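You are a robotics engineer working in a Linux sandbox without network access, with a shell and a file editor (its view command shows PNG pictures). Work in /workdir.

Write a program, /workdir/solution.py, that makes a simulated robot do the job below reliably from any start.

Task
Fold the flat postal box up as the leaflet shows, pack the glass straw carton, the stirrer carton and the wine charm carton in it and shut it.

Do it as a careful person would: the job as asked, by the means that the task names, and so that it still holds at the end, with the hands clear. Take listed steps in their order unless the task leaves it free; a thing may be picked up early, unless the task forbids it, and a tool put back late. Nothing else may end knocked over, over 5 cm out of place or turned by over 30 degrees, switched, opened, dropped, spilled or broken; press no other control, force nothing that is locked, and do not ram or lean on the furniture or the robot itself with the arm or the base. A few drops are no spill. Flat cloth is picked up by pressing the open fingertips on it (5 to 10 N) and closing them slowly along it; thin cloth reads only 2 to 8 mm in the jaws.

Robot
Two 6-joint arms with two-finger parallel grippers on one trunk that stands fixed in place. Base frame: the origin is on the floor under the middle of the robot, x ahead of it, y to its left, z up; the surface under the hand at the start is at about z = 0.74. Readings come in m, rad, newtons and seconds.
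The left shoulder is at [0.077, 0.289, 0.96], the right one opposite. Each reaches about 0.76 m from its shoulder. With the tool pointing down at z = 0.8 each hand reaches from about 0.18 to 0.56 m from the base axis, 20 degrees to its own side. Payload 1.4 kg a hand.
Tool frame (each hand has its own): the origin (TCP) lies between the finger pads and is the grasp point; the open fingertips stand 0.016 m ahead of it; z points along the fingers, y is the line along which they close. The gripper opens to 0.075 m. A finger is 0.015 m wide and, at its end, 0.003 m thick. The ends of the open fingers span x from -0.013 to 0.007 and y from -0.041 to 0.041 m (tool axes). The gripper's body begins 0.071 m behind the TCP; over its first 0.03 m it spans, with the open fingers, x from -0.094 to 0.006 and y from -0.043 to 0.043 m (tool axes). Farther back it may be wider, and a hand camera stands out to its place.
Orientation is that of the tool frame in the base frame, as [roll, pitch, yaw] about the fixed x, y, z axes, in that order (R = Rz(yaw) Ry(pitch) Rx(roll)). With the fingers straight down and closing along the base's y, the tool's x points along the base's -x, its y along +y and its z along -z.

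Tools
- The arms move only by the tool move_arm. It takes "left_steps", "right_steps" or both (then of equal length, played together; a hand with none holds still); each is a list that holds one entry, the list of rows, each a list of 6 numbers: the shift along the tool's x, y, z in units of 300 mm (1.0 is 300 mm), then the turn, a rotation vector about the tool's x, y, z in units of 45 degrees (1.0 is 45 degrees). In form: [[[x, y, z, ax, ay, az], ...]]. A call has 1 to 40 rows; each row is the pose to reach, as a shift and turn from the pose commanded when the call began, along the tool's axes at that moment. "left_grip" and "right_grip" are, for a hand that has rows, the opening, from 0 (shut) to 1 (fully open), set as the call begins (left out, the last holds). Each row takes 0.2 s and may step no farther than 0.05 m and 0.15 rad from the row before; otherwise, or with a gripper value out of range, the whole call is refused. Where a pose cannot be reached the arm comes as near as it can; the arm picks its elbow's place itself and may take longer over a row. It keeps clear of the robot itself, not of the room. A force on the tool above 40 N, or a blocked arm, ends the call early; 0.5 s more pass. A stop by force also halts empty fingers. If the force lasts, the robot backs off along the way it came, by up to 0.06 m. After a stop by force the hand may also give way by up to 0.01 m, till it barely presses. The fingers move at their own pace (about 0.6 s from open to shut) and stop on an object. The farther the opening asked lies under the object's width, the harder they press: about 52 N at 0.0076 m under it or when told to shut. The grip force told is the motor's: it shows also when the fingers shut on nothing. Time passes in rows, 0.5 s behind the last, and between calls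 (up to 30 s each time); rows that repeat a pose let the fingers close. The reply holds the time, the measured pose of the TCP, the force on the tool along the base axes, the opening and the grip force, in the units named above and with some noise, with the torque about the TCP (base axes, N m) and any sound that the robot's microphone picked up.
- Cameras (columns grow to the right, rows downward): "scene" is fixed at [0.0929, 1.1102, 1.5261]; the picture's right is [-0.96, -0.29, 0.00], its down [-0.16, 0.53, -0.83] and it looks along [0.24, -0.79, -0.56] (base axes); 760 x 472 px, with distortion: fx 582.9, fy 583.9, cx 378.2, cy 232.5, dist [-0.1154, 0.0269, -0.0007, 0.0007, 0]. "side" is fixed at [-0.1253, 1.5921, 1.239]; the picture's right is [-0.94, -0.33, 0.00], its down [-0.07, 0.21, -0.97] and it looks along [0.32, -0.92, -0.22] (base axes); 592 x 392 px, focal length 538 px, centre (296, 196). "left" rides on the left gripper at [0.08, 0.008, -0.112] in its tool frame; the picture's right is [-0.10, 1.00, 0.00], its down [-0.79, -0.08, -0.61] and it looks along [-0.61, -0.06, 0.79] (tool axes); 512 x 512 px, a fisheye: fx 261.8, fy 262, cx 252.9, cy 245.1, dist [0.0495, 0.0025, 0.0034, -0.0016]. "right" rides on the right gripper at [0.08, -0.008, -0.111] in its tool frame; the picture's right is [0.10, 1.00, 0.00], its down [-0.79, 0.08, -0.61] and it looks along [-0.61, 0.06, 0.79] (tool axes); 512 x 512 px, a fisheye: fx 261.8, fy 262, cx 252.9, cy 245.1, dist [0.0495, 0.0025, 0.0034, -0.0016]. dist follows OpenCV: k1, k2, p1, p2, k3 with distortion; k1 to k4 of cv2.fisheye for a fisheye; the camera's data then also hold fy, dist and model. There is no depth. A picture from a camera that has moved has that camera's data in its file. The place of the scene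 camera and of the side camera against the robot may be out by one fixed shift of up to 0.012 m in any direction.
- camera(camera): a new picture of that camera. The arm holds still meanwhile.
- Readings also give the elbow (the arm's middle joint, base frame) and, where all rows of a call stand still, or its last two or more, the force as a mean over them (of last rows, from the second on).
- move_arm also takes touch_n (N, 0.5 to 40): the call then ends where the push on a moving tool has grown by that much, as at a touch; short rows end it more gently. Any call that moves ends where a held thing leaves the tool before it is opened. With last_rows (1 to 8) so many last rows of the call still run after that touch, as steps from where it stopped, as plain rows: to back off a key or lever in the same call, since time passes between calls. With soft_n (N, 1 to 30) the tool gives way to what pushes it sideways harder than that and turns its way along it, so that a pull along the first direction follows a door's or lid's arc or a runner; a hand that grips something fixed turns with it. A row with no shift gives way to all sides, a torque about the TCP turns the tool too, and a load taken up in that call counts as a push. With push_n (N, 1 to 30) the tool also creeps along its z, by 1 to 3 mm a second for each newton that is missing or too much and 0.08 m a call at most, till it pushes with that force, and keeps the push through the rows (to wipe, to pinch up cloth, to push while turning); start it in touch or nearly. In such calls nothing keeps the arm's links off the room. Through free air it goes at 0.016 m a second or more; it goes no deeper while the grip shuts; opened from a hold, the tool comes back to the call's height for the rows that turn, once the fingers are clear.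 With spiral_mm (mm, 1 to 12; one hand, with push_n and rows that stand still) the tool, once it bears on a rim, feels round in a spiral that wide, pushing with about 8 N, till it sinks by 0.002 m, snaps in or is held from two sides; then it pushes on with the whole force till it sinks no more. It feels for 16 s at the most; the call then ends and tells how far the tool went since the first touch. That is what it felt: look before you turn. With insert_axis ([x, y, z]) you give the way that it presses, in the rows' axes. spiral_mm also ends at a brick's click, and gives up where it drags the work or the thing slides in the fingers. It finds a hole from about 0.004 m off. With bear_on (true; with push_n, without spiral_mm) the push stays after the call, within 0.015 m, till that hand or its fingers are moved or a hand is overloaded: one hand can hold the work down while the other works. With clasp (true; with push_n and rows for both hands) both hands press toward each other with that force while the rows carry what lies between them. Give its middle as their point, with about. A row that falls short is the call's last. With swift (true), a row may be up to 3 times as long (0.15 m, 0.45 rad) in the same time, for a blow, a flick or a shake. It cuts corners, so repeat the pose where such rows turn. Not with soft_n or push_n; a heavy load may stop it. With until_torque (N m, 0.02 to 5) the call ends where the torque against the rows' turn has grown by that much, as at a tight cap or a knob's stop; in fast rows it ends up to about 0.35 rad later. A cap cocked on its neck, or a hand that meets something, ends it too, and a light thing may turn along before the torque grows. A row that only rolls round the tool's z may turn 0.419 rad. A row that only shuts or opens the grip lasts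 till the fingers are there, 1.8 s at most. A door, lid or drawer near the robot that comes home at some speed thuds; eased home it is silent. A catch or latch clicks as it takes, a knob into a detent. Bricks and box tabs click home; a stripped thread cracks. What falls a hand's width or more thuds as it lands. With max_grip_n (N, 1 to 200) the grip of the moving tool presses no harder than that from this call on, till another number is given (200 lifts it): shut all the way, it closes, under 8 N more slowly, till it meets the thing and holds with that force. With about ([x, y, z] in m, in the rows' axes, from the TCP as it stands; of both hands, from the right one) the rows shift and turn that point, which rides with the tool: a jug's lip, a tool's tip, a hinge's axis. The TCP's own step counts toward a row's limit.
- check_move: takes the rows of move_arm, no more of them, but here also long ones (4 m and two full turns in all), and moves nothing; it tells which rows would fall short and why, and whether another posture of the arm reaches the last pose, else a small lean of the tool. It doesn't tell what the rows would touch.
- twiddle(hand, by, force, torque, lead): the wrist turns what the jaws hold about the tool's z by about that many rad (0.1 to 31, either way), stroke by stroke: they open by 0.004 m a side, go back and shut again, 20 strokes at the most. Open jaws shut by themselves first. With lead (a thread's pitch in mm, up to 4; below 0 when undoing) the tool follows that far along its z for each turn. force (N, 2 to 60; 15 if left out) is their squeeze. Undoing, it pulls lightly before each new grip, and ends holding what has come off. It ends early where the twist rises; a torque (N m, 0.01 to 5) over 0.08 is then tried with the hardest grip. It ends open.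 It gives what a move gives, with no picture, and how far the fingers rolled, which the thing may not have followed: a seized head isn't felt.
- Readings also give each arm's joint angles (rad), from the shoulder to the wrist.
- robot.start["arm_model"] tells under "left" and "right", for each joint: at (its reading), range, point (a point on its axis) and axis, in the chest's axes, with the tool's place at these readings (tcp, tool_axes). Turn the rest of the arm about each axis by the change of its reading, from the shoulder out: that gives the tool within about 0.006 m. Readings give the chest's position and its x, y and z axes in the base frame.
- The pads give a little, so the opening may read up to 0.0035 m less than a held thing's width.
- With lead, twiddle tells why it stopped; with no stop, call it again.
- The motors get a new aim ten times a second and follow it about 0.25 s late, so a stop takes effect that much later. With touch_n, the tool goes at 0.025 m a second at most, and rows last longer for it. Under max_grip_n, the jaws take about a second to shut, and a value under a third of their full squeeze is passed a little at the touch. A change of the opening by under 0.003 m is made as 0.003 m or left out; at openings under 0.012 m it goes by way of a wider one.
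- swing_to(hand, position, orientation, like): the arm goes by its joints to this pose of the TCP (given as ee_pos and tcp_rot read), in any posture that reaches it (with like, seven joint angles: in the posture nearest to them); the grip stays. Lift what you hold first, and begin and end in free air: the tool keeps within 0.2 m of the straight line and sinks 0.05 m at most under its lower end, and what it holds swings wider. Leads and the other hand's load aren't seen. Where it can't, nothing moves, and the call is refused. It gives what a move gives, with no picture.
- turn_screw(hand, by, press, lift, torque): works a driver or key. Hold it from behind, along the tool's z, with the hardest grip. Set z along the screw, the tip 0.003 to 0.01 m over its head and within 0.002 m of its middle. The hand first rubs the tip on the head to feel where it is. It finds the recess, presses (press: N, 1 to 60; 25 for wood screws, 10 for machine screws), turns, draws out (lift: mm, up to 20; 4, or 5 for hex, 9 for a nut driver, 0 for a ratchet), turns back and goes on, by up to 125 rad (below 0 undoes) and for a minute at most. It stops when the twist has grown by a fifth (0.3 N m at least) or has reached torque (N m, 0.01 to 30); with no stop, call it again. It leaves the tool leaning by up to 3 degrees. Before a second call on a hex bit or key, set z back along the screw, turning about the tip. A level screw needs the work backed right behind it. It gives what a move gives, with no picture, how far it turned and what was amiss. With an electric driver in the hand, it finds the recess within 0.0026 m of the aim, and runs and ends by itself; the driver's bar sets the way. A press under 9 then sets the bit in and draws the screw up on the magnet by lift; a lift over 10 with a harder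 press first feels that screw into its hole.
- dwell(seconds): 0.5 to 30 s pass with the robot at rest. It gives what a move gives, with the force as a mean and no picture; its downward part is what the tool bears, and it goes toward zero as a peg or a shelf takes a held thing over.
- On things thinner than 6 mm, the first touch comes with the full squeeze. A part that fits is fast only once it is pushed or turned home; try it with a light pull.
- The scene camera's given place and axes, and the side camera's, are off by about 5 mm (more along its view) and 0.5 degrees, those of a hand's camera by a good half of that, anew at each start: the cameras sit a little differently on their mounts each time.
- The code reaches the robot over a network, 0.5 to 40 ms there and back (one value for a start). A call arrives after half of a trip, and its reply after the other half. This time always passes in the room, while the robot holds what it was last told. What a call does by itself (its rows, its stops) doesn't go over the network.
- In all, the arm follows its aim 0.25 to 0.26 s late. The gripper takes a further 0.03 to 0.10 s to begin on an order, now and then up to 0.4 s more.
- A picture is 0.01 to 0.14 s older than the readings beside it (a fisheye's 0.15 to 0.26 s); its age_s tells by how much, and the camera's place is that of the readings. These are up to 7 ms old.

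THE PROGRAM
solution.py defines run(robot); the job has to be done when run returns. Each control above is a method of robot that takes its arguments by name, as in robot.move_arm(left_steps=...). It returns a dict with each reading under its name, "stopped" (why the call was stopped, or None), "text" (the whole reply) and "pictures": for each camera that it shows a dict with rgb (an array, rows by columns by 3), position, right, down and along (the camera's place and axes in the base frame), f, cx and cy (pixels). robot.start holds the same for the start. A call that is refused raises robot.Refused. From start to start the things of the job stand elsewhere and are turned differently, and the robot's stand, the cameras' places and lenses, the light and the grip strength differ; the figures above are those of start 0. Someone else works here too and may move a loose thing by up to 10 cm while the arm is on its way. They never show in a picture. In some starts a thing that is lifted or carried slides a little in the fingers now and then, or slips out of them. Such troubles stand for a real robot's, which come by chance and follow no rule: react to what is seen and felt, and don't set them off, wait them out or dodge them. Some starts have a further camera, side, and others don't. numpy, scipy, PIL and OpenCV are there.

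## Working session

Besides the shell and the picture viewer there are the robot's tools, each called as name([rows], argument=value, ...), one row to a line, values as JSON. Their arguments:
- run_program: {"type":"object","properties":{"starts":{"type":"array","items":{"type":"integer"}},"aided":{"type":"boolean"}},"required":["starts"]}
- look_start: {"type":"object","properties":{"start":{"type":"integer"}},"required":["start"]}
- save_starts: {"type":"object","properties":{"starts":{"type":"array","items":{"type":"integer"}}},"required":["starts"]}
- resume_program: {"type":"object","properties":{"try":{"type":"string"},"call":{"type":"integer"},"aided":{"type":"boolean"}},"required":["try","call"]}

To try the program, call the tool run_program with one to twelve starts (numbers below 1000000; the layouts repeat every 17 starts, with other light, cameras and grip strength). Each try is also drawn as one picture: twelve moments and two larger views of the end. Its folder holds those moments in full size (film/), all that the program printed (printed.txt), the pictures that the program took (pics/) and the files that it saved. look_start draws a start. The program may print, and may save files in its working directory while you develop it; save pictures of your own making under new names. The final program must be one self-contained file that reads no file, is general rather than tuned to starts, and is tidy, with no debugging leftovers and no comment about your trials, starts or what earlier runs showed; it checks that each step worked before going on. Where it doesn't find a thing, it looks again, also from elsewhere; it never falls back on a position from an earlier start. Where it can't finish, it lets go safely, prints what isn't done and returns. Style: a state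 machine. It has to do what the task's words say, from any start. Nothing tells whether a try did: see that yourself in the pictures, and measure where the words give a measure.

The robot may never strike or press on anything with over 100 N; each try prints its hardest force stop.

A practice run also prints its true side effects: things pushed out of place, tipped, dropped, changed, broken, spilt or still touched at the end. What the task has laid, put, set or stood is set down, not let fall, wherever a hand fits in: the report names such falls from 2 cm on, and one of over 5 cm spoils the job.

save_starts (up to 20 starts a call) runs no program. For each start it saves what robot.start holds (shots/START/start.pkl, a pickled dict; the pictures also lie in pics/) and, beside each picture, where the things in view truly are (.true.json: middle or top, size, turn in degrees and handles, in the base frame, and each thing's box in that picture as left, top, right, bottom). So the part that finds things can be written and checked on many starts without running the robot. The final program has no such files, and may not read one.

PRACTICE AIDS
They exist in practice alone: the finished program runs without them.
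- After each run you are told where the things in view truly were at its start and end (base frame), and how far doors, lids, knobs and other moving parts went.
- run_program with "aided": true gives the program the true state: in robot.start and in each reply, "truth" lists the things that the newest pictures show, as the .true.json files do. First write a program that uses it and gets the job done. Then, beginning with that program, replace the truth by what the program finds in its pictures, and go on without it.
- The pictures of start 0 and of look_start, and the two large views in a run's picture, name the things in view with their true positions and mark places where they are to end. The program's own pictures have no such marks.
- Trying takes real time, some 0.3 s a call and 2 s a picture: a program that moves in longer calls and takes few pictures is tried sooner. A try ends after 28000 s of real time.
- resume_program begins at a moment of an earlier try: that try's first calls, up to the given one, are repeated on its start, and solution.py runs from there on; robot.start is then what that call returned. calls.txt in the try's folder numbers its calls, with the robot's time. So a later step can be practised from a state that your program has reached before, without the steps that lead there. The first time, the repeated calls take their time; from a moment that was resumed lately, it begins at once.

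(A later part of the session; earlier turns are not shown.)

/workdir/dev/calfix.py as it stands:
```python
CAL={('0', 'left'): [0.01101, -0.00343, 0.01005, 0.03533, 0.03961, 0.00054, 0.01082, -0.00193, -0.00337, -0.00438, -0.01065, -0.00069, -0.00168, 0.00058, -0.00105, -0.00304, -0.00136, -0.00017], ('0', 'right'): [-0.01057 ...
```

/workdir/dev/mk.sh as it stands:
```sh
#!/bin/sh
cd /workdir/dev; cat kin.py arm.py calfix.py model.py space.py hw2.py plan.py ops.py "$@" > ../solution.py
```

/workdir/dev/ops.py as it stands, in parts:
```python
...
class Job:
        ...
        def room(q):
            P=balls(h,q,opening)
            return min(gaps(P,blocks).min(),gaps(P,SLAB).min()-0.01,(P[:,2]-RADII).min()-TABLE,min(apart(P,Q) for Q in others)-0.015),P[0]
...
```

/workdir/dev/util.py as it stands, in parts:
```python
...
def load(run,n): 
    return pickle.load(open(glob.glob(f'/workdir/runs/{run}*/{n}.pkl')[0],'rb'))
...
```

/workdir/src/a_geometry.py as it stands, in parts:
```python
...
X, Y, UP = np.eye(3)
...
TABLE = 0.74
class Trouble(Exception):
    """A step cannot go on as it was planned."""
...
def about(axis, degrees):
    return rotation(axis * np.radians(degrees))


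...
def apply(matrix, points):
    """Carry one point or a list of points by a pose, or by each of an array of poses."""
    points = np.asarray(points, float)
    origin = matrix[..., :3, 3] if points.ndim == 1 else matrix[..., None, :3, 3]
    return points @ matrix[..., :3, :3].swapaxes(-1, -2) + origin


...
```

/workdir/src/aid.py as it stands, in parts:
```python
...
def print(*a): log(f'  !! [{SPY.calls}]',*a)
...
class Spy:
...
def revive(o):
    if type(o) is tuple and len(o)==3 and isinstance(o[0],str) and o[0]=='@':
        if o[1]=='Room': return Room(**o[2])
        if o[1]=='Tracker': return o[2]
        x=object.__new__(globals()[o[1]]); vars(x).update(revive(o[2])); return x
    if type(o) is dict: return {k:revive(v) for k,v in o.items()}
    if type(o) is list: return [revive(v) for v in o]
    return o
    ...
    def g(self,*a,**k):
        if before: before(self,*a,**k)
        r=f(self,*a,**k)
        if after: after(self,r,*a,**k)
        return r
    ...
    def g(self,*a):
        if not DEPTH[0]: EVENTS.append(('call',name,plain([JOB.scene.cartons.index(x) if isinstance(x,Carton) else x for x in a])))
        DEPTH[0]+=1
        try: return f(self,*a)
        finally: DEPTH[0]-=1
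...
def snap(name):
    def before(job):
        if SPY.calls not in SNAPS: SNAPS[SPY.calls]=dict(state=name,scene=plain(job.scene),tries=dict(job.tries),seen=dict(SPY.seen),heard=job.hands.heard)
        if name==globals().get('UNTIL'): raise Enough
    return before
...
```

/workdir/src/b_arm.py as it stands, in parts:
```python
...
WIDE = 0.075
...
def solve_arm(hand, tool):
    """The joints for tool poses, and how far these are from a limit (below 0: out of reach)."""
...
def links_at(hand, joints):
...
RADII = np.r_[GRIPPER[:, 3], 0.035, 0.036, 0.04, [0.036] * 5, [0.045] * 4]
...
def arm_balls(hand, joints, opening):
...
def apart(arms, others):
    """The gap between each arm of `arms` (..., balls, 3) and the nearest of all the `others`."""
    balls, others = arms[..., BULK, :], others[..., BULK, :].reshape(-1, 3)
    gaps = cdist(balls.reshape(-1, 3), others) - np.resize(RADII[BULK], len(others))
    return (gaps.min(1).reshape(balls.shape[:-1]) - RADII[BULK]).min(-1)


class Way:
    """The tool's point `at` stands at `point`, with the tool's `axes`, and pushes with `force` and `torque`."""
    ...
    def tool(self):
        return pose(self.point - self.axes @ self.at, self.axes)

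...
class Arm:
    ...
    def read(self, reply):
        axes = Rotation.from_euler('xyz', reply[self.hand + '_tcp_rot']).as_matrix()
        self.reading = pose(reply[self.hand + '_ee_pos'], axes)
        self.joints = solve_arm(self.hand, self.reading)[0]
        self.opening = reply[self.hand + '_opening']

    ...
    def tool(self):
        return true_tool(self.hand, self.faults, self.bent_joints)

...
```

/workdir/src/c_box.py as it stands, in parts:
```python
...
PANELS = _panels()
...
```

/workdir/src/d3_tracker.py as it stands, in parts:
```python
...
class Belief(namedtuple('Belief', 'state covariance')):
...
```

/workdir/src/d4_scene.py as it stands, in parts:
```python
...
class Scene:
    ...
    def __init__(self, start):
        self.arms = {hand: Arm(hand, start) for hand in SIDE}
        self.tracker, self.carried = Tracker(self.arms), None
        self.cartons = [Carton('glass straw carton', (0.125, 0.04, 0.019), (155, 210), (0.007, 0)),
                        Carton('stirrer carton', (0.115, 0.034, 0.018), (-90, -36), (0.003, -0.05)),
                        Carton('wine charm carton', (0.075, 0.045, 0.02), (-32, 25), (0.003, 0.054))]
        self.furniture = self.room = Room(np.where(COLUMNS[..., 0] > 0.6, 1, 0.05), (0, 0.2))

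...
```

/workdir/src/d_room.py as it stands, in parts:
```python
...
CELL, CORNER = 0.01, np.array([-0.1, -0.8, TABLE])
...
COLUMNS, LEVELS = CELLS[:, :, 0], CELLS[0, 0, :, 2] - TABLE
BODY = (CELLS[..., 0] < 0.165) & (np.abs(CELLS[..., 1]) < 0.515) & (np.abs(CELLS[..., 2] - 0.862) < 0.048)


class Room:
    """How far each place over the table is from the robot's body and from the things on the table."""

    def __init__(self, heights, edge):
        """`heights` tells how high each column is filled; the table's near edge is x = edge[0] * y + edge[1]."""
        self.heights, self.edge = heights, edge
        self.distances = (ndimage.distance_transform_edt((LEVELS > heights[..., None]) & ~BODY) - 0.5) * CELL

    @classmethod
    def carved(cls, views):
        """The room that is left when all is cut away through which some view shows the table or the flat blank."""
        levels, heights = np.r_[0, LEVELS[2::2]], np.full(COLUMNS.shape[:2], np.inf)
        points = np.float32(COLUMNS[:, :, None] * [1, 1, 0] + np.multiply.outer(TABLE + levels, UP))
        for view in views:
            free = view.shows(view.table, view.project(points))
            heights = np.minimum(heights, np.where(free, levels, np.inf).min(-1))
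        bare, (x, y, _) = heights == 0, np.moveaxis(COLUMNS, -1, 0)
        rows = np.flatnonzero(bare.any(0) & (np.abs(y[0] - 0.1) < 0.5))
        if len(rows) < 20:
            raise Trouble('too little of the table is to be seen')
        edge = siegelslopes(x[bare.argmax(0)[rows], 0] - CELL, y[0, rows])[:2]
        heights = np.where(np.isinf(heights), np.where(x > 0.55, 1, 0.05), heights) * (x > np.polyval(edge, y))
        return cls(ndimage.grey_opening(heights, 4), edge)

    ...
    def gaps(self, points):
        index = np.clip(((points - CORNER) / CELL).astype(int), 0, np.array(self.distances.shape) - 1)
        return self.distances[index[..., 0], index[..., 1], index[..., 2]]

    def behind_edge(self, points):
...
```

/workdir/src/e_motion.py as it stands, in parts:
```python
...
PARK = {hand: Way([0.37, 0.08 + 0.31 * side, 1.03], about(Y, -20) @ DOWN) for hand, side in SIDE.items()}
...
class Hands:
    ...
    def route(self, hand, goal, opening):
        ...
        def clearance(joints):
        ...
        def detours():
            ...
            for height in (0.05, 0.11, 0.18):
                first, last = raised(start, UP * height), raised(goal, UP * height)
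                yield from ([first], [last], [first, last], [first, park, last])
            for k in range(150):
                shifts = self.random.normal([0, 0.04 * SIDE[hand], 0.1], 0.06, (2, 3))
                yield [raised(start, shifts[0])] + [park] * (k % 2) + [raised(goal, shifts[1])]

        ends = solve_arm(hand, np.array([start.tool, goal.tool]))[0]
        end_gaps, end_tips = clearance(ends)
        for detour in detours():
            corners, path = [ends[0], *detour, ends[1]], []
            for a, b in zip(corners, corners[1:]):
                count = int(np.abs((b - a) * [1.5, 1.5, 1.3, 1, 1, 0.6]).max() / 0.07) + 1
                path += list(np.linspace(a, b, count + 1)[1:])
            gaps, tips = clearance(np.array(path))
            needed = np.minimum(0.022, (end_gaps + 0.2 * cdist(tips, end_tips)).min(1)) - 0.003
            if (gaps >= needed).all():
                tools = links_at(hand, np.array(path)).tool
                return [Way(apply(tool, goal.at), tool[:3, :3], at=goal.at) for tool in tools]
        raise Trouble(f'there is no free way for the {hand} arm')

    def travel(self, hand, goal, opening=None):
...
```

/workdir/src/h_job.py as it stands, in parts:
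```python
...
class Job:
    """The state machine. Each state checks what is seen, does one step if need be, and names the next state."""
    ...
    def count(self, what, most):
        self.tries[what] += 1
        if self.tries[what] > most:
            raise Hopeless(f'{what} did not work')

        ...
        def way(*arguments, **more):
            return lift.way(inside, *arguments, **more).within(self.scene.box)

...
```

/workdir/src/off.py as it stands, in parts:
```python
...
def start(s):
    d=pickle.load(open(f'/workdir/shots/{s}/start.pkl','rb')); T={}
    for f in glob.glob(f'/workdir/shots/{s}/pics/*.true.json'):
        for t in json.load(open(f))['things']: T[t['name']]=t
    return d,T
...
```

```bash
cd /workdir/src; cat d3_tracker.py aid.py; cat mk.sh x.py; cat truth.py
```

```text
# ======================================================================== tracking the box
# One state holds the box's place, its angles, the faults of both arms, and a picture's own error of pose.

PLACE, ANGLES, WOBBLE = slice(0, 3), slice(3, 17), slice(53, 59)
FAULTS = {'left': slice(17, 35), 'right': slice(35, 53)}
ANGLE = {name: 3 + number for number, name in enumerate(HINGES)}
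CARRIES = np.array([[name in with_children(parent) for parent in ['floor'] * 3 + HINGES] for name in PANELS])
RANGES = {'top': (-4, 190, 2), 'back': (-2, 96, 1), 'lid': (-12, 100, 1), 'flap': (-4, 112, 2),
          **dict.fromkeys(EARS, (-60, 135, 2))}
HAND_WOBBLE, FIXED_WOBBLE = np.repeat([0.0005, 0.002], 3), np.repeat([0.009, 0.009], 3)
DRIFT = np.r_[[0.4] * 3, [1] * 3, [0.4] * 3, np.zeros(9)] * 1e-3
ROUGHLY = (0.022, 0.022, 6)
FAIR_QUALITY = 0.3

Match = namedtuple('Match', 'view pose belief support amount')


class Belief(namedtuple('Belief', 'state covariance')):
    def loosened(self, index, spread):
        extra = np.zeros(len(self.state))
        extra[index] = np.square(spread)
        return Belief(self.state, self.covariance + np.diag(extra))

    def reset(self, index, value, spread):
        state, covariance = self.state.copy(), self.covariance.copy()
        state[index], covariance[index], covariance[:, index] = value, 0, 0
        return Belief(state, covariance).loosened(index, spread)


def angles_in(state):
    return dict(zip(HINGES, state[ANGLES]))


def poses_in(state):
    return on_table(state[PLACE]) @ panel_poses(angles_in(state))


def camera_pose(view, state):
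    correction = view.arm.camera_correction(state[FAULTS[view.name]]) if view.arm else np.eye(4)
    return correction @ view.given @ nudge(state[WOBBLE])


def bent(name, angle):
    """The angles for a hinge. The narrow top of the front wall cannot be seen apart from the inner wall."""
    top = min(0.7 * angle, 82)
    return {'top': top, 'inner': angle - top} if name == 'top' else {name: angle}


def peaks(offsets, odds, window):
    """For each piece, the offset and height of its best peak within about that window."""
    rows = np.arange(len(odds))
    best = (odds - 0.5 * (offsets / window) ** 2)[:, 1:-1].argmax(1) + 1
    for _ in range(3):
        best = np.clip(best + np.argmax([odds[rows, best + k] - 1e-6 * k * k for k in (-1, 0, 1)], 0) - 1,
                       1, len(offsets) - 2)
    before, top, after = (odds[rows, best + k] for k in (-1, 0, 1))
    return offsets[best] + np.clip((before - after) / np.minimum(before - 2 * top + after, -1e-6) / 2, -1, 1), top


def support(*matches):
    return sum(match.support for match in matches)


def quality(*matches):
    """The mean log odds of the pieces that were in view, drawn toward 0 where these are few."""
    return support(*matches) / (sum(match.amount for match in matches) + 20)


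class Tracker:
    """Fits the model of the box to the edges in pictures, and learns the arms' faults as it does so.

    `doubts` holds the expected angles of the hinges that have to be seen anew,
    and `views` what has been seen since the box was last handled.
    """

    def __init__(self, arms):
        self.arms, self.doubts, self.views, self.lost = arms, {}, [], False
        spread = np.r_[np.ones(3), np.full(14, 0.15), FAULT_SPREAD, FAULT_SPREAD, np.ones(6)]
        self.belief = Belief(np.r_[np.zeros(17), USUAL_FAULTS, USUAL_FAULTS, np.zeros(6)], np.diag(spread ** 2))
        self.usual_quality = defaultdict(lambda: 2 * FAIR_QUALITY)
        self.random = np.random.default_rng(0)

    # ---- what the hands have done

    def put(self, place):
        self.belief, self.views = self.belief.reset(PLACE, place, [0.006, 0.006, 2]), []

    def assume(self, angles, spread=3):
        for name, angle in angles.items():
            self.belief = self.belief.reset(ANGLE[name], angle, spread)

    def expect(self, angles):
        """The box has been handled, and these hinges should have come to rest at about these angles."""
        raised = [ANGLE[name] for name, angle in angles_in(self.belief.state).items() if abs(angle) > 3]
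        self.belief, self.views = self.belief.loosened(PLACE, [0.004, 0.004, 1]).loosened(raised, 1.5), []
        self.doubts.update(angles)
        for name, angle in angles.items():
            self.assume(bent(name, angle))

    # ---- one view

    def twists(self, view, state):
        """For each part of the state, how it moves the panels that it carries, or the world before the camera."""
        twists = np.zeros((len(state), 6))
        twists[0, :3], twists[1, :3] = X, Y
        for index, (panel, matrix) in enumerate(zip(PANELS.values(), poses_in(state)), 2):
            point, axis = (panel.crease, panel.axis) if panel.parent else (NOTHING, UP)
            turn = np.radians(matrix[:3, :3] @ axis)
            twists[index] = np.r_[cross(apply(matrix, point), turn), turn]
        back = inverse(camera_pose(view, state))
        for index in np.r_[FAULTS.get(view.name, WOBBLE), WOBBLE]:
            change = camera_pose(view, state + np.eye(len(state))[index] * 1e-6) @ back
            twists[index] = -1e6 * change[[0, 1, 2, 2, 0, 1], [3, 3, 3, 1, 2, 0]]
        return twists

    def edges(self, view, state, twists):
        """The edges of all panels whose angle is not in doubt, and how they move with the state."""
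        unsure = CARRIES[:, [ANGLE[name] for name in self.doubts]].any(1)
        edges = Edges(view.moved_to(camera_pose(view, state)), poses_in(state)[None], ~unsure[PIECES.panel])
        slopes = edges.levers() @ twists.T
        slopes[:, :ANGLES.stop] *= CARRIES[PIECES.panel[edges.piece]]
        return edges, slopes

    def climb(self, edges, slopes, reach):
        """Among steps of about 1 along each column of `slopes`, the one that brings the pieces on the most edges."""
        odds, rows = edges.odds(np.arange(-reach, reach + 1)), np.arange(len(slopes))
        mean, root = np.zeros(slopes.shape[1]), np.eye(slopes.shape[1])
        for _ in range(5):
            steps = mean + self.random.standard_normal((500, len(mean))) @ root.T
            blurred = tolerant(odds, max(0.25 * np.median(norm(slopes @ root)), 0.8))
            columns = np.clip(np.rint(steps @ slopes.T).astype(int) + reach, 0, 2 * reach)
            best = steps[np.argsort(0.5 * dot(steps, steps) - 0.5 * blurred[rows, columns] @ edges.weight)[:40]]
            mean, root = best[:12].mean(0), np.linalg.cholesky(0.8 * np.cov(best.T) + 0.08 * root @ root.T)
        return mean

    def match(self, view, belief):
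        """The belief that comes of fitting a view, beside what was believed before."""
        state, covariance = belief.reset(WOBBLE, 0, HAND_WOBBLE if view.arm else FIXED_WOBBLE)
        root, twists, step = np.linalg.cholesky(covariance), self.twists(view, state), np.zeros(len(state))
        for share in (1, 0.35, 0.12):
            edges, slopes = self.edges(view, state + root @ step, twists)
            slopes = (slopes @ root * share) * (edges.weight > 0)[:, None]
            spread = np.percentile(np.r_[norm(slopes), 0], 90)
            if spread < 1.5:
                break
            main = np.linalg.eigh(slopes.T @ slopes)[1][:, -8:]
            step += main @ self.climb(edges, slopes @ main, int(min(3 * spread, 55)) + 2) * share
        offsets = np.arange(-6., 7)
        for window in (2.5, 1.5, 1.2):
            edges, slopes = self.edges(view, state + root @ step, twists)
            slopes, (found, heights) = slopes @ root, peaks(offsets, edges.odds(offsets), window)
            wanted = found + slopes @ step
            for _ in range(4):
                weights = edges.weight * np.clip(heights / 2, 0, 1) / (1 + ((wanted - slopes @ step) / window) ** 2) ** 2
                information = np.eye(len(root)) + slopes.T @ (slopes * weights[:, None])
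                step = np.linalg.solve(information, slopes.T @ (weights * wanted))
        belief = Belief(state + root @ step, root @ np.linalg.solve(information, root.T))
        edges, _ = self.edges(view, belief.state, twists)
        return Match(view, edges.view.pose, belief, edges.score().sum(), edges.weight.sum())

    def accept(self, match):
        self.belief, match.view.pose = match.belief, match.pose
        self.views.append(match.view)
        self.usual_quality[match.view.name] += 0.2 * (quality(match) - self.usual_quality[match.view.name])
        for hand, arm in self.arms.items():
            arm.faults = self.belief.state[FAULTS[hand]]

    def follow(self, view):
        """Take in a hand's view; returns whether it shows the box about where it was thought to be."""
        belief = self.belief.loosened(FAULTS[view.name], DRIFT)
        match, shifted = self.match(view, belief), self.match(view, belief.loosened(PLACE, ROUGHLY))
        if shifted.support > 1.15 * match.support + 10:
            match, self.views = shifted, []
        if quality(match) < max(FAIR_QUALITY, 0.45 * self.usual_quality[view.name]):
            return False
        self.accept(match)
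        return True

    # ---- several views

    def places_of_card(self, views, count):
        """The places at which the box would cover the most of what has the colour of card."""
        cells = np.argwhere(BLANK[::30, ::30] >= 0) * 30
        flat = np.c_[cells / 1000 - 0.35, np.zeros(len(cells))]
        card = apply(panel_poses(angles_in(self.belief.state))[BLANK[tuple(cells.T)]], flat[:, None])[:, 0]
        wood = np.mgrid[-0.3:0.4:0.025, -0.25:0.25:0.025, :1].reshape(3, -1).T
        wood = wood[np.abs(cdist(wood[:, :2], card[:, :2]).min(1) - 0.04) < 0.012]
        weights = np.r_[np.full(len(card), 1 / len(card)), np.full(len(wood), -1 / len(wood))]
        places = np.mgrid[0.24:0.66:0.02, -0.2:0.5:0.02, -180:180:10].reshape(3, -1).T
        ratings = np.zeros(len(places))
        for view, some in product(views, np.array_split(np.arange(len(places)), 40)):
            pixels = view.project(apply(on_table(places[some]), np.vstack([card, wood])))
            ratings[some] += sample(view.cardness, pixels) @ weights
        for _ in range(count):
            place = places[ratings.argmax()]
            ratings[effort(place, places) < 0.042] = -np.inf
            yield place

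    def chain(self, views, belief):
        """Matches of all the views, each of which builds on the better ones."""
        if not views:
            return []
        match = max((self.match(view, belief) for view in views), key=quality)
        others = [view for view in views if view is not match.view]
        return [match] + self.chain(others, match.belief if quality(match) > FAIR_QUALITY else belief)

    def adopt(self, matches):
        """Accept those of a chain that are good, if they are good enough to tell that this is the box."""
        if quality(matches[0]) < 2 * FAIR_QUALITY and quality(*matches) < FAIR_QUALITY:
            return False
        self.views, self.lost = [], False
        for match in matches:
            if quality(match) > FAIR_QUALITY:
                self.accept(match)
            else:
                match.view.pose = camera_pose(match.view, self.belief.reset(WOBBLE, 0, 0).state)
        return True

    def search(self, views):
        """Look for the box all over the table; returns whether it was found."""
        beliefs = [self.belief.reset(PLACE, self.belief.state[PLACE], [0.005, 0.005, 1])]
        beliefs += [self.belief.reset(PLACE, place, ROUGHLY) for place in self.places_of_card(views, 14)]
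        return self.adopt(max((self.chain(views, belief) for belief in beliefs), key=lambda chain: support(*chain)))

    def calibrate(self, views):
        """Work out the arms' faults anew, from views all round the box; returns whether they fit."""
        belief = self.belief.reset(PLACE, self.belief.state[PLACE], ROUGHLY)
        for index in FAULTS.values():
            belief = belief.reset(index, USUAL_FAULTS, FAULT_SPREAD)
        return self.adopt(self.chain(views, belief))

    def scan(self, name):
        """The likeliest angle of a hinge that is in doubt, and the chance that it lies within a few degrees."""
        carried, state = CARRIES[:, ANGLE[name]], self.belief.state
        loose = CARRIES[:, [ANGLE[other] for other in self.doubts if other != name and carried[NUMBER[other]]]].any(1)
        loose = loose[np.where(PIECES.sort == FOLD, PIECES.parent, PIECES.panel)]
        tried = np.arange(*RANGES.get(name, (-4, 135, 2)))
        poses = on_table(state[PLACE]) @ [panel_poses({**angles_in(state), **bent(name, angle)}) for angle in tried]
        odds = np.log(0.01 + np.exp(-0.5 * ((tried - self.doubts[name]) / 5) ** 2))
        for view in self.views:
            edges = Edges(view, poses, carried[PIECES.panel])
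            scores = 0.6 * edges.score()
            own, others = (np.bincount(edges.state, scores * (loose[edges.piece] == kind), len(tried))
                           for kind in (False, True))
            odds += np.logaddexp(own + np.logaddexp(others, 0), -3)
        chances = np.exp(odds - odds.max())
        near = np.abs(tried - tried[odds.argmax()]) < 5
        return np.average(tried[near], weights=chances[near]), chances[near].sum() / chances.sum()

    def resolve(self, least_chance):
        """Settle the doubts of which the views make sure enough, from the floor outward."""
        for name in HINGES:
            if name in self.doubts and PANELS[name].parent not in self.doubts:
                angle, chance = self.scan(name)
                if chance >= least_chance:
                    self.assume(bent(name, angle), 2)
                    del self.doubts[name]
# ---- development only
import pickle,time,glob,traceback
np.set_printoptions(precision=3,suppress=True,linewidth=200)
LOG=open('log.txt','w'); EVENTS=[]; SNAPS={}
def log(*a): __builtins__['print'](*a,file=LOG,flush=True) if isinstance(__builtins__,dict) else __builtins__.print(*a,file=LOG,flush=True)
def print(*a): log(f'  !! [{SPY.calls}]',*a)
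def short(angles,names=None): return ' '.join(f'{n}={a:.0f}' for n,a in angles.items() if (n in names if names is not None else abs(a)>0.6))
class Spy:
    def __init__(s,robot): s.robot,s.start,s.Refused=robot,robot.start,robot.Refused; s.calls=0; s.seen={}; s.rec=[]; s.note(robot.start,'start',{})
    def note(s,r,name,a):
        s.last=r; s.now={t['name']:t for t in r.get('truth') or []}; s.seen.update(s.now)
        if name not in ('start','camera'):
            A=JOB.scene.arms; s.rec.append(dict(call=s.calls,name=name,time=r['time'],angles=true_angles(s.now),place=true_place(s.now) if 'flat postal box' in s.now else None,box=JOB.scene.box,
              ways={h:vars(A[h].way) for h in SIDE},points={h:A[h].point for h in SIDE},r={k:v for k,v in r.items() if k not in('pictures','truth','text')},cartons={n:t for n,t in s.now.items() if 'carton' in n}))
        for k in r:
            if k=='heard' or 'reach' in k or 'leant' in k or k=='stopped' and r[k]: log(f'   [{s.calls}] {k[:22]}: {str(r[k])[:110]}')
    def __getattr__(s,name):
        def call(**a):
            s.calls+=1; r=getattr(s.robot,name)(**a); s.note(r,name,a); return r
        return call
def plain(o):
    if isinstance(o,Room): return ('@','Room',dict(heights=o.heights,edge=o.edge))
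    if isinstance(o,Tracker): return ('@','Tracker',dict(belief=tuple(o.belief),doubts=dict(o.doubts),usual=dict(o.usual_quality)))
    if isinstance(o,(Arm,Way,Scene,Carton)): return ('@',type(o).__name__,plain(vars(o)))
    if isinstance(o,View): return ('@','View',o.id)
    if isinstance(o,Load): return None
    if type(o) is dict: return {k:plain(v) for k,v in o.items()}
    if type(o) is list: return [plain(v) for v in o]
    return o
def revive(o):
    if type(o) is tuple and len(o)==3 and isinstance(o[0],str) and o[0]=='@':
        if o[1]=='Room': return Room(**o[2])
        if o[1]=='Tracker': return o[2]
        x=object.__new__(globals()[o[1]]); vars(x).update(revive(o[2])); return x
    if type(o) is dict: return {k:revive(v) for k,v in o.items()}
    if type(o) is list: return [revive(v) for v in o]
    return o
def spy_on(cls,name,before=None,after=None):
    f=getattr(cls,name)
    def g(self,*a,**k):
        if before: before(self,*a,**k)
        r=f(self,*a,**k)
        if after: after(self,r,*a,**k)
        return r
    g.__name__=name; setattr(cls,name,g)
def viewed(view,r,camera,picture,arms):
    p=dict(picture); p['rgb']=cv2.imencode('.png',np.ascontiguousarray(p['rgb'][...,::-1]))[1]; view.id=sum(e[0]=='see' for e in EVENTS)
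    EVENTS.append(('see',camera,p,dict(call=SPY.calls,truth=dict(SPY.now),seen=dict(SPY.seen),arms={h:{k:v for k,v in vars(a).items() if k!='way'} for h,a in arms.items()},carried=bool(JOB.scene.carried))))
spy_on(View,'__init__',after=viewed)
DEPTH=[0]
def recorded(cls,name):
    f=getattr(cls,name)
    def g(self,*a):
        if not DEPTH[0]: EVENTS.append(('call',name,plain([JOB.scene.cartons.index(x) if isinstance(x,Carton) else x for x in a])))
        DEPTH[0]+=1
        try: return f(self,*a)
        finally: DEPTH[0]-=1
    setattr(cls,name,g)
for _n in 'put assume expect follow search calibrate resolve'.split(): recorded(Tracker,_n)
for _n in 'find furnish see_grip'.split(): recorded(Scene,_n)
def place_error():
    if 'flat postal box' not in SPY.seen: return ''
    d=place_of(JOB.scene.box)-true_place(SPY.seen); return 'err %.0f %.0f %.1f'%(d[0]*1e3,d[1]*1e3,wrap(d[2]))
QS=[]
spy_on(Tracker,'accept',lambda t,m:QS.append(m.view.name[0]+'%.1f'%quality(m)))
def qs(): s=' '.join(QS); QS.clear(); return s
spy_on(Tracker,'follow',after=lambda t,r,v:r or log(f'   [{SPY.calls}] view {v.id} {v.name} does not fit'))
spy_on(Tracker,'search',after=lambda t,r,v:log(f'   [{SPY.calls}] search',r,qs(),place_error()))
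spy_on(Tracker,'calibrate',after=lambda t,r,v:log(f'   [{SPY.calls}] calibrate',r,len(v),qs(),place_error()))
def found(scene,r,c,views):
    T=SPY.seen.get(c.name)
    if not r or len(views)==1: log(f'   [{SPY.calls}] {c.name[:7]}',r,'packed'*c.packed,'' if not r or not T or 'yaw' not in T else 'err %s %.0f tilt %.0f'%(np.round((apply(c.pose,UP*c.size[2]/2)-T['centre'])*1e3),(azimuth(c.pose[:3,0])-T['yaw']+90)%180-90,T['tilt']))
spy_on(Scene,'find',after=found)
GRIP=[0]
spy_on(Scene,'see_grip',lambda s,v:GRIP.__setitem__(0,s.carried.grip),lambda s,r,v:log('   grip slid',np.round((s.carried.grip.point-GRIP[0].point)*1e3,1),np.round(np.degrees(rotation_vector(s.carried.grip.axes@GRIP[0].axes.T)),1)))
def planned(job,plan,make):
    R=job.scene.box[:3,:3]; z=lambda st:next(iter(st.path(job.scene).values()))[0].way.axes[:,2]@R
    HEAD.append(f'plan {plan.score:.1f} {plan.worker.hand[0]} z{np.round(z(plan.worker),1)} at {np.round(place_of(job.scene.box),2)}')
def peak(first,names):
    return ' '.join(f"^{max([k['angles'][n] for k in SPY.rec if k['call']>first and n in k['angles']],default=-1):.0f}" for n in names)
MARK=[0]; HEAD=[]
def counted(job,what,most): MARK[0]=SPY.calls; log(f'[{SPY.calls}] t={job.hands.time:.0f} cpu={time.process_time():.0f} {what}')
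def released(job,r,plan,expected):
    T=true_angles(SPY.seen); A=job.angles
    log('  ',' '.join(HEAD),'->',peak(MARK[0],expected),'|',' '.join(f'{n} {A[n]:.0f}/{T.get(n,np.nan):.0f}' for n in A if n in expected or abs(A[n]-T.get(n,A[n]))>7),'|',qs(),place_error()); HEAD.clear()
spy_on(Job,'prepare',after=planned); spy_on(Job,'count',counted); spy_on(Job,'release',after=released)
spy_on(Hands,'push_round',after=lambda h,r,*a,**k:r or log('  slipped',SPY.calls))
class Enough(BaseException): pass
def snap(name):
    def before(job):
        if SPY.calls not in SNAPS: SNAPS[SPY.calls]=dict(state=name,scene=plain(job.scene),tries=dict(job.tries),seen=dict(SPY.seen),heard=job.hands.heard)
        if name==globals().get('UNTIL'): raise Enough
    return before
for _n in UNDONE: spy_on(Job,_n,snap(_n))
def run(robot):
    global SPY,JOB
    SPY=Spy(robot); JOB=job=Job(SPY)
    try:
        if 'RESUME' in globals():
            k=pickle.load(open(f'/workdir/runs/{RESUME[0]}/snaps.pkl','rb'))[RESUME[1]]; SPY.calls=RESUME[1]; SPY.seen={**k['seen'],**SPY.seen}; job.hands.heard=k['heard']
            old=vars(revive(k['scene'])); job.scene.arms.update(old.pop('arms')); t=old.pop('tracker'); vars(job.scene).update(old)
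            job.tracker.belief=Belief(*t['belief']); job.tracker.usual_quality.update(t['usual']); job.survey=getattr(job,k['state']); job.stage=job.survey; job.survey=lambda:job.stage
            EVENTS.append(('resume',k['scene']))
        experiment(job) if 'experiment' in globals() else job.run()
    except Enough: log('enough')
    except Exception: log(traceback.format_exc()[-900:])
    finally:
        log(f'end [{SPY.calls}] t={job.hands.time:.0f} cpu={time.process_time():.0f}',short(true_angles(SPY.seen)))
        for n,o in dict(events=EVENTS,snaps=SNAPS,rec=SPY.rec).items(): pickle.dump(o,open(n+'.pkl','wb'))
#!/bin/sh
# mk.sh [extra dev files]
cd /workdir/src
python3 - "$@" <<'P'
import sys
parts='a_geometry b_arm c_box d1_camera d2_edges d3_tracker d_room d4_scene e_motion f_planner g_steps e2_eyes h_job'.split()
text='\n\n\n'.join(open(f).read().strip('\n') for f in [p+'.py' for p in parts]+sys.argv[1:])+'\n'
compile(text,'solution.py','exec'); open('../solution.py','w').write(text)
P
UNTIL='fold_sides'
# ---- development only: the true state
LONG={'front wall':'front','wall top':'top','inner wall':'inner','left side':'side_l','right side':'side_r','left front ear':'ear_lf','right front ear':'ear_rf','left back ear':'ear_lb','right back ear':'ear_rb','back wall':'back','lid':'lid','left lid wing':'wing_l','right lid wing':'wing_r','lid flap':'flap'}
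def true_angles(T): return {LONG[n[16:]]:t['now'] for n,t in T.items() if 'now' in t and n[16:] in LONG}
def true_place(T):
    b=T['flat postal box']; P=[(0,0)];Q=[b['centre'][:2]]
    for n,p in {'left side':(0,0.1015),'right side':(0,-0.1015),'front wall':(-0.0766,0),'back wall':(0.0766,0)}.items():
        if 'flat postal box '+n in T: P.append(p);Q.append(T['flat postal box '+n]['pivot'][:2])
    P=np.array(P)@[1,1j];Q=np.array(Q)@[1,1j]; a=np.radians(b['yaw']+90)
    if len(P)>3: a=np.angle(((Q-Q.mean())*np.conj(P-P.mean())).sum())
    c=Q.mean()-np.exp(1j*a)*P.mean()
    return np.array([c.real,c.imag,np.degrees(a)])
def true_room(T,skip=()):
    cells=Room.cells(); taken=np.zeros(Room.SHAPE,bool); T=dict(T)
    if 'white order tray' not in T and 'stirrer carton' in T:
        C=[t for n,t in T.items() if 'carton' in n and 'size' in t]; T['white order tray']=dict(centre=np.mean([t['centre'] for t in C],0)-UP*0.007,yaw=C[0]['yaw'],size=[0.18,0.24,0.012])
    for n,t in T.items():
        if ('carton' in n and 'size' in t or 'tray' in n) and n not in skip:
            taken|=(np.abs((cells-t['centre'])@about(UP,t['yaw']))<np.array(t['size'])/2+0.003).all(-1)
    return Room(taken,[0,0.22])
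```

```bash
cd /workdir; cat runs/094_start5/log.txt runs/094_start104/log.txt; cat src/voff.py; ls runs/094_start13 runs/094_start13/pics | head -50
```

```text
   [8] search True s0.8 r0.7 l0.6 err -2 1 0.3
   [41] calibrate True 13 r1.0 l1.0 l1.0 l1.0 r1.0 r0.9 l0.9 l0.9 r0.9 r0.9 s0.8 r0.7 l0.6 err 0 2 0.3
enough
end [41] t=91 cpu=15 
   [8] search True l0.9 r0.9 err -4 3 -0.5
   [41] calibrate True 13 r1.3 r1.2 l1.2 l1.2 l1.1 l1.1 r1.0 r0.9 l0.9 l0.9 r0.8 r0.8 err -5 1 0.1
enough
end [41] t=97 cpu=15 
import pickle,sys,time,glob
for _f in 'a_geometry b_arm c_box d_room d1_camera d2_edges d3_tracker d4_scene truth'.split(): exec(open(f'/workdir/src/{_f}.py').read())
exec(open('/workdir/dev/calfix.py').read())
np.set_printoptions(precision=3,suppress=True,linewidth=200)
def events(run): return pickle.load(open(f'/workdir/runs/{run}/events.pkl','rb'))
def sees(run): return [e for e in events(run) if e[0]=='see']
def rgb_of(e): return np.ascontiguousarray(cv2.imdecode(e[2]['rgb'],1)[...,::-1])
def arm_of(e,h):
    a=object.__new__(Arm); vars(a).update(e[3]['arms'][h]); return a
def true_cam(e):
    c=Camera(e[2]); a=arm_of(e,e[1]); c.pose=a.tool@nudge(a.faults[12:])@inverse(a.reading)@c.pose; return c
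def truth_of(e):
    T=e[3]['seen']; return on_table(true_place(T)),{**{n:0 for n in HINGES},**true_angles(T)}
def grid(T,cols,name='a'):
    T=list(T)
    while len(T)%cols: T.append(T[0]*0)
    cv2.imwrite(f'/workdir/v/{name}.png',np.vstack([np.hstack(T[i:i+cols]) for i in range(0,len(T),cols)]))
def wire(im,cam,box,angles,k=2,col=(255,255,0),zs=(CARD/2,)):
    for p,M in zip(PANELS.values(),box@panel_poses(angles)):
        for a,b in zip(p.outline,np.roll(p.outline,-1,0)):
            L=np.linspace(a,b,int(norm(b-a)/0.006)+2)
            for z in zs:
                for u in cam.project(apply(M,np.c_[L,np.full(len(L),z)])): cv2.circle(im,tuple(np.int32((u*k+(k-1)/2)*16)),12,col,-1,cv2.LINE_AA,4)
    return im
def big(e,k=2): return cv2.resize(cv2.imdecode(e[2]['rgb'],1),None,fx=k,fy=k,interpolation=cv2.INTER_CUBIC)
def view_of(e): return View(e[1],{**e[2],'rgb':rgb_of(e)},{h:arm_of(e,h) for h in SIDE})
def tinted(v):
    im=np.uint8(np.clip(v.rgb-4,0,255))[...,::-1].copy(); im[~v.open]=im[~v.open]//2+np.uint8([0,0,110]); m=v.open&~v.brown; im[m]=im[m]//2+np.uint8([120,0,0]); return im

def shot(n):
    st=pickle.load(open(f'/workdir/shots/{n}/start.pkl','rb')); T={}
    import json
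    for f in glob.glob(f'/workdir/shots/{n}/pics/*.true.json'):
        j=json.load(open(f)); T.update({t['name']:t for t in (j if isinstance(j,list) else j['things'])})
    return st,T
def drawn(v,edges,odds,k=2):
    im=cv2.resize(np.uint8(np.clip(v.rgb-4,0,255))[...,::-1],None,fx=k,fy=k,interpolation=cv2.INTER_CUBIC)
    for p,o in zip(edges.pixel,odds):
        if o: cv2.circle(im,tuple(np.int32((p*k+(k-1)/2)*16)),26,(0,255,0) if o>0.7 else (0,255,255) if o>-0.3 else (0,0,255),-1,cv2.LINE_AA,4)
    return im
runs/094_start13:
calls.txt
events.pkl
film
film.png
log.txt
pics
printed.txt
rec.pkl
snaps.pkl
solution.py

runs/094_start13/pics:
000_left.json
000_left.png
000_right.json
000_right.png
000_scene.json
000_scene.png
000_side.json
000_side.png
007_scene.json
007_scene.png
008_left.json
008_left.png
009_right.json
009_right.png
013_left.json
013_left.png
017_left.json
017_left.png
022_left.json
022_left.png
026_left.json
026_left.png
030_left.json
030_left.png
037_right.json
037_right.png
041_right.json
041_right.png
045_right.json
045_right.png
049_right.json
049_right.png
053_right.json
053_right.png
092_scene.json
092_scene.png
093_left.json
```

```bash
cd /workdir/src; cat > ld.py <<'E'
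# offline: load the whole dev solution and revive a snapshot
import pickle,sys,time,os,glob
os.chdir('/tmp')
for _f in 'a_geometry b_arm c_box d1_camera d2_edges d3_tracker d_room d4_scene e_motion f_planner g_steps e2_eyes h_job truth'.split(): exec(open(f'/workdir/src/{_f}.py').read())
np.set_printoptions(precision=3,suppress=True,linewidth=200)
_t=open('/workdir/src/aid.py').read(); exec(_t[_t.index('def revive'):_t.index('def spy_on')])
class Dummy:
    def __init__(s,run): s.start=pickle.load(open('/workdir/shots/0/start.pkl','rb'))
def snaps(run): return pickle.load(open(f'/workdir/runs/{run}/snaps.pkl','rb'))
def job_at(run,call):
    job=Job(Dummy(run)); k=snaps(run)[call]
    old=vars(revive(k['scene'])); job.scene.arms.update(old.pop('arms')); t=old.pop('tracker'); vars(job.scene).update(old)
    job.tracker.belief=Belief(*t['belief']); job.tracker.usual_quality.update(t['usual']); job.snap=k
    return job
def room_picture(scene,T=None,k=5):
    h=scene.room.heights; im=cv2.applyColorMap(np.uint8(np.clip(h/0.2,0,1)**0.5*255),cv2.COLORMAP_VIRIDIS)
    im=cv2.resize(im[::-1,::-1],None,fx=k,fy=k,interpolation=cv2.INTER_NEAREST)
    px=lambda p:tuple(np.int32([(170-(p[1]+0.8)/CELL)*k,(110-(p[0]+0.1)/CELL)*k]))
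    for p,M in zip(PANELS.values(),scene.panels):
        Q=apply(M,np.c_[p.outline,np.zeros(len(p.outline))]); cv2.polylines(im,[np.array([px(q) for q in Q])],True,(255,255,255))
    cv2.line(im,px([np.polyval(scene.room.edge,-0.7),-0.7]),px([np.polyval(scene.room.edge,0.8),0.8]),(0,0,255))
    for n,t in (T or {}).items():
        if 'size' in t and 'yaw' in t and 'postal' not in n:
            c=np.array([[-1,-1,0],[1,-1,0],[1,1,0],[-1,1,0]])*np.array(t['size'])/2@about(UP,t['yaw']).T+t['centre']
            cv2.polylines(im,[np.array([px(q) for q in c])],True,(0,128,255))
    return im
def grid(T,cols,name='a'):
    T=list(T)
    while len(T)%cols: T.append(T[0]*0)
    cv2.imwrite(f'/workdir/v/{name}.png',np.vstack([np.hstack(T[i:i+cols]) for i in range(0,len(T),cols)]))
E
cat > t5.py <<'E'
exec(open('/workdir/src/ld.py').read())
ims=[]
for run,c in (('094_start13',42),('094_start13',109),('094_start0',41),('094_start5',41)):
    j=job_at(run,c); ims.append(room_picture(j.scene,j.snap['seen'],4))
grid(ims,2)
j=job_at('094_start13',42); s=j.scene; a=s.arms['right']
print(a.way.point,a.joints,a.opening)
for w in (a.way,PARK['right']):
    b=arm_balls('right',solve_arm('right',w.tool)[0],WIDE); g=s.room.gaps(b)-RADII; print(g.min(),g.argmin(),b[g.argmin()], apart(b,s.arms['left'].balls))
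E
python3 t5.py
```

```text
[0.359 0.053 0.817] [ 0.858  0.421  2.24  -0.194  1.758  1.883] 0.0751
0.06155385138137417 41 [0.242 0.084 0.918] 0.2409018084203847
0.0049999999999999975 44 [ 0.325 -0.236  1.285] 0.49205816415431836
```

View /workdir/v/a.png

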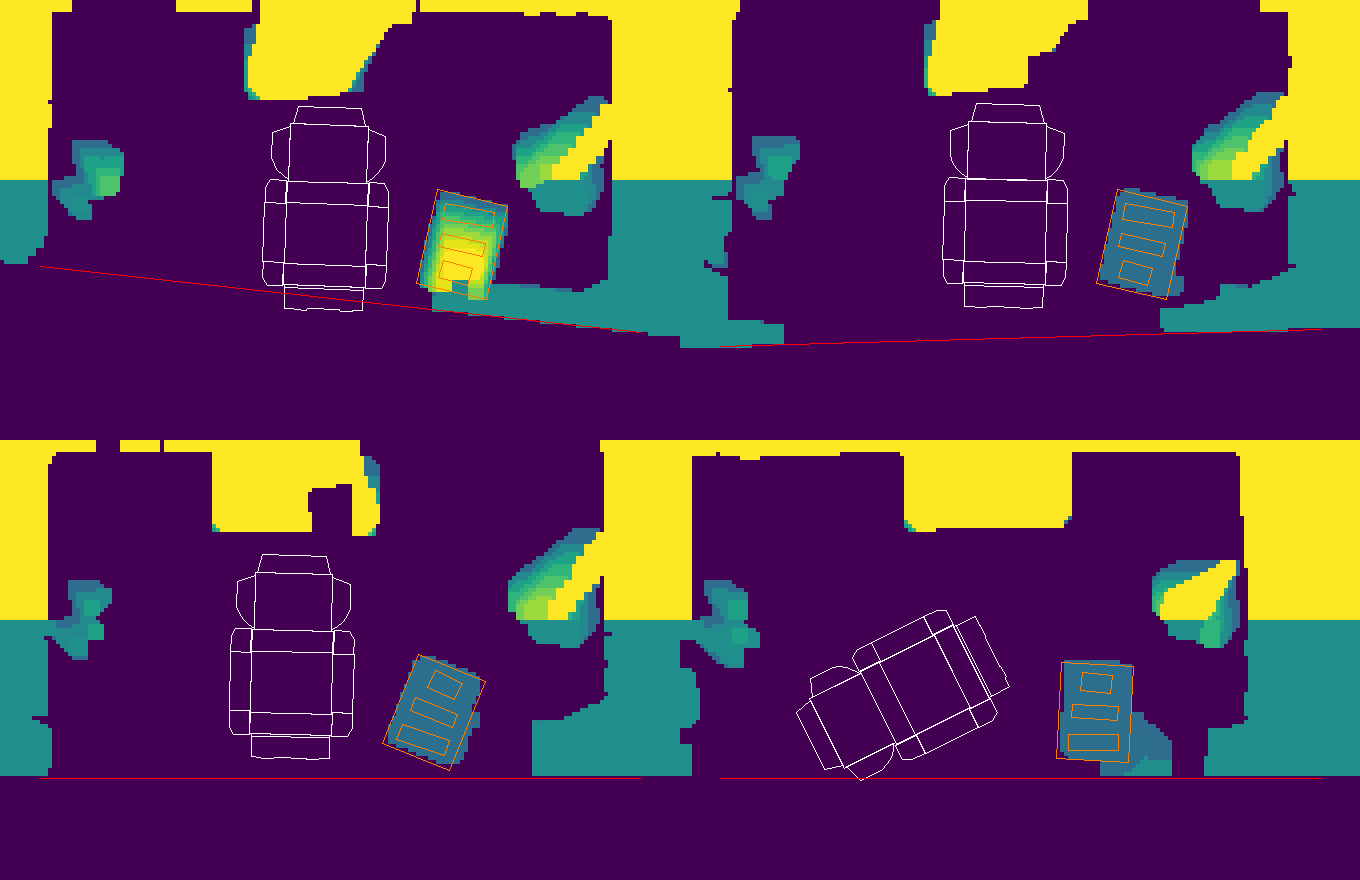

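```bash
cd /workdir/src; python3 - <<'E'
import re
def sub(f,a,b):
    t=open(f).read(); assert t.count(a)==1,(f,a,t.count(a)); open(f,'w').write(t.replace(a,b))
sub('d_room.py',"""        heights = np.where(np.isinf(heights), np.where(x > 0.55, 1, 0.05), heights) * (x > np.polyval(edge, y))
""","""        heights = np.minimum(heights, TALLEST) * (x > np.polyval(edge, y))
""")
sub('d_room.py',"""

class Room:""","""TALLEST = np.where(COLUMNS[..., 0] > 0.58, 0.25, 0.05)      # only the leaflet, at the back, stands upright


class Room:""")
t=open('d_room.py').read().replace("< 0.048)\nTALLEST","< 0.048)\nTALLEST").replace("< 0.048)TALLEST","< 0.048)\nTALLEST"); open('d_room.py','w').write(t)
sub('d_room.py',"""        return self.distances[index[..., 0], index[..., 1], index[..., 2]]
""","""        overhead = np.maximum(points[..., 2] - TABLE - LEVELS[-1], 0)
        return self.distances[index[..., 0], index[..., 1], index[..., 2]] + overhead
""")
sub('d4_scene.py',"Room(np.where(COLUMNS[..., 0] > 0.6, 1, 0.05), (0, 0.2))","Room(TALLEST, (0, 0.2))")
sub('e_motion.py',"""        end_gaps, end_tips = clearance(ends)
        for detour in detours():""","""        (end_gaps, end_tips), best, least_lack = clearance(ends), None, 0.012
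        for detour in detours():""")
sub('e_motion.py',"""            needed = np.minimum(0.022, (end_gaps + 0.2 * cdist(tips, end_tips)).min(1)) - 0.003
            if (gaps >= needed).all():
                tools = links_at(hand, np.array(path)).tool
                return [Way(apply(tool, goal.at), tool[:3, :3], at=goal.at) for tool in tools]
        raise Trouble(f'there is no free way for the {hand} arm')
""","""            lack = (np.minimum(0.022, (end_gaps + 0.2 * cdist(tips, end_tips)).min(1)) - 0.003 - gaps).max()
            if lack < least_lack:
                best, least_lack = np.array(path), lack
            if lack <= 0:
                break
        if best is None:
            raise Trouble(f'there is no free way for the {hand} arm')
        return [Way(apply(tool, goal.at), tool[:3, :3], at=goal.at) for tool in links_at(hand, best).tool]
""")
E
sed -n 1,12p d_room.py; echo > x.py; ./mk.sh truth.py aid.py x.py
```

```text
# ======================================================================== what stands round the box

CELL, CORNER = 0.01, np.array([-0.1, -0.8, TABLE])
CELLS = CORNER + (np.moveaxis(np.indices((110, 170, 32)), 0, -1) + 0.5) * CELL
COLUMNS, LEVELS = CELLS[:, :, 0], CELLS[0, 0, :, 2] - TABLE
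BODY = (CELLS[..., 0] < 0.165) & (np.abs(CELLS[..., 1]) < 0.515) & (np.abs(CELLS[..., 2] - 0.862) < 0.048)
TALLEST = np.where(COLUMNS[..., 0] > 0.58, 0.25, 0.05)      # only the leaflet, at the back, stands upright


class Room:
```

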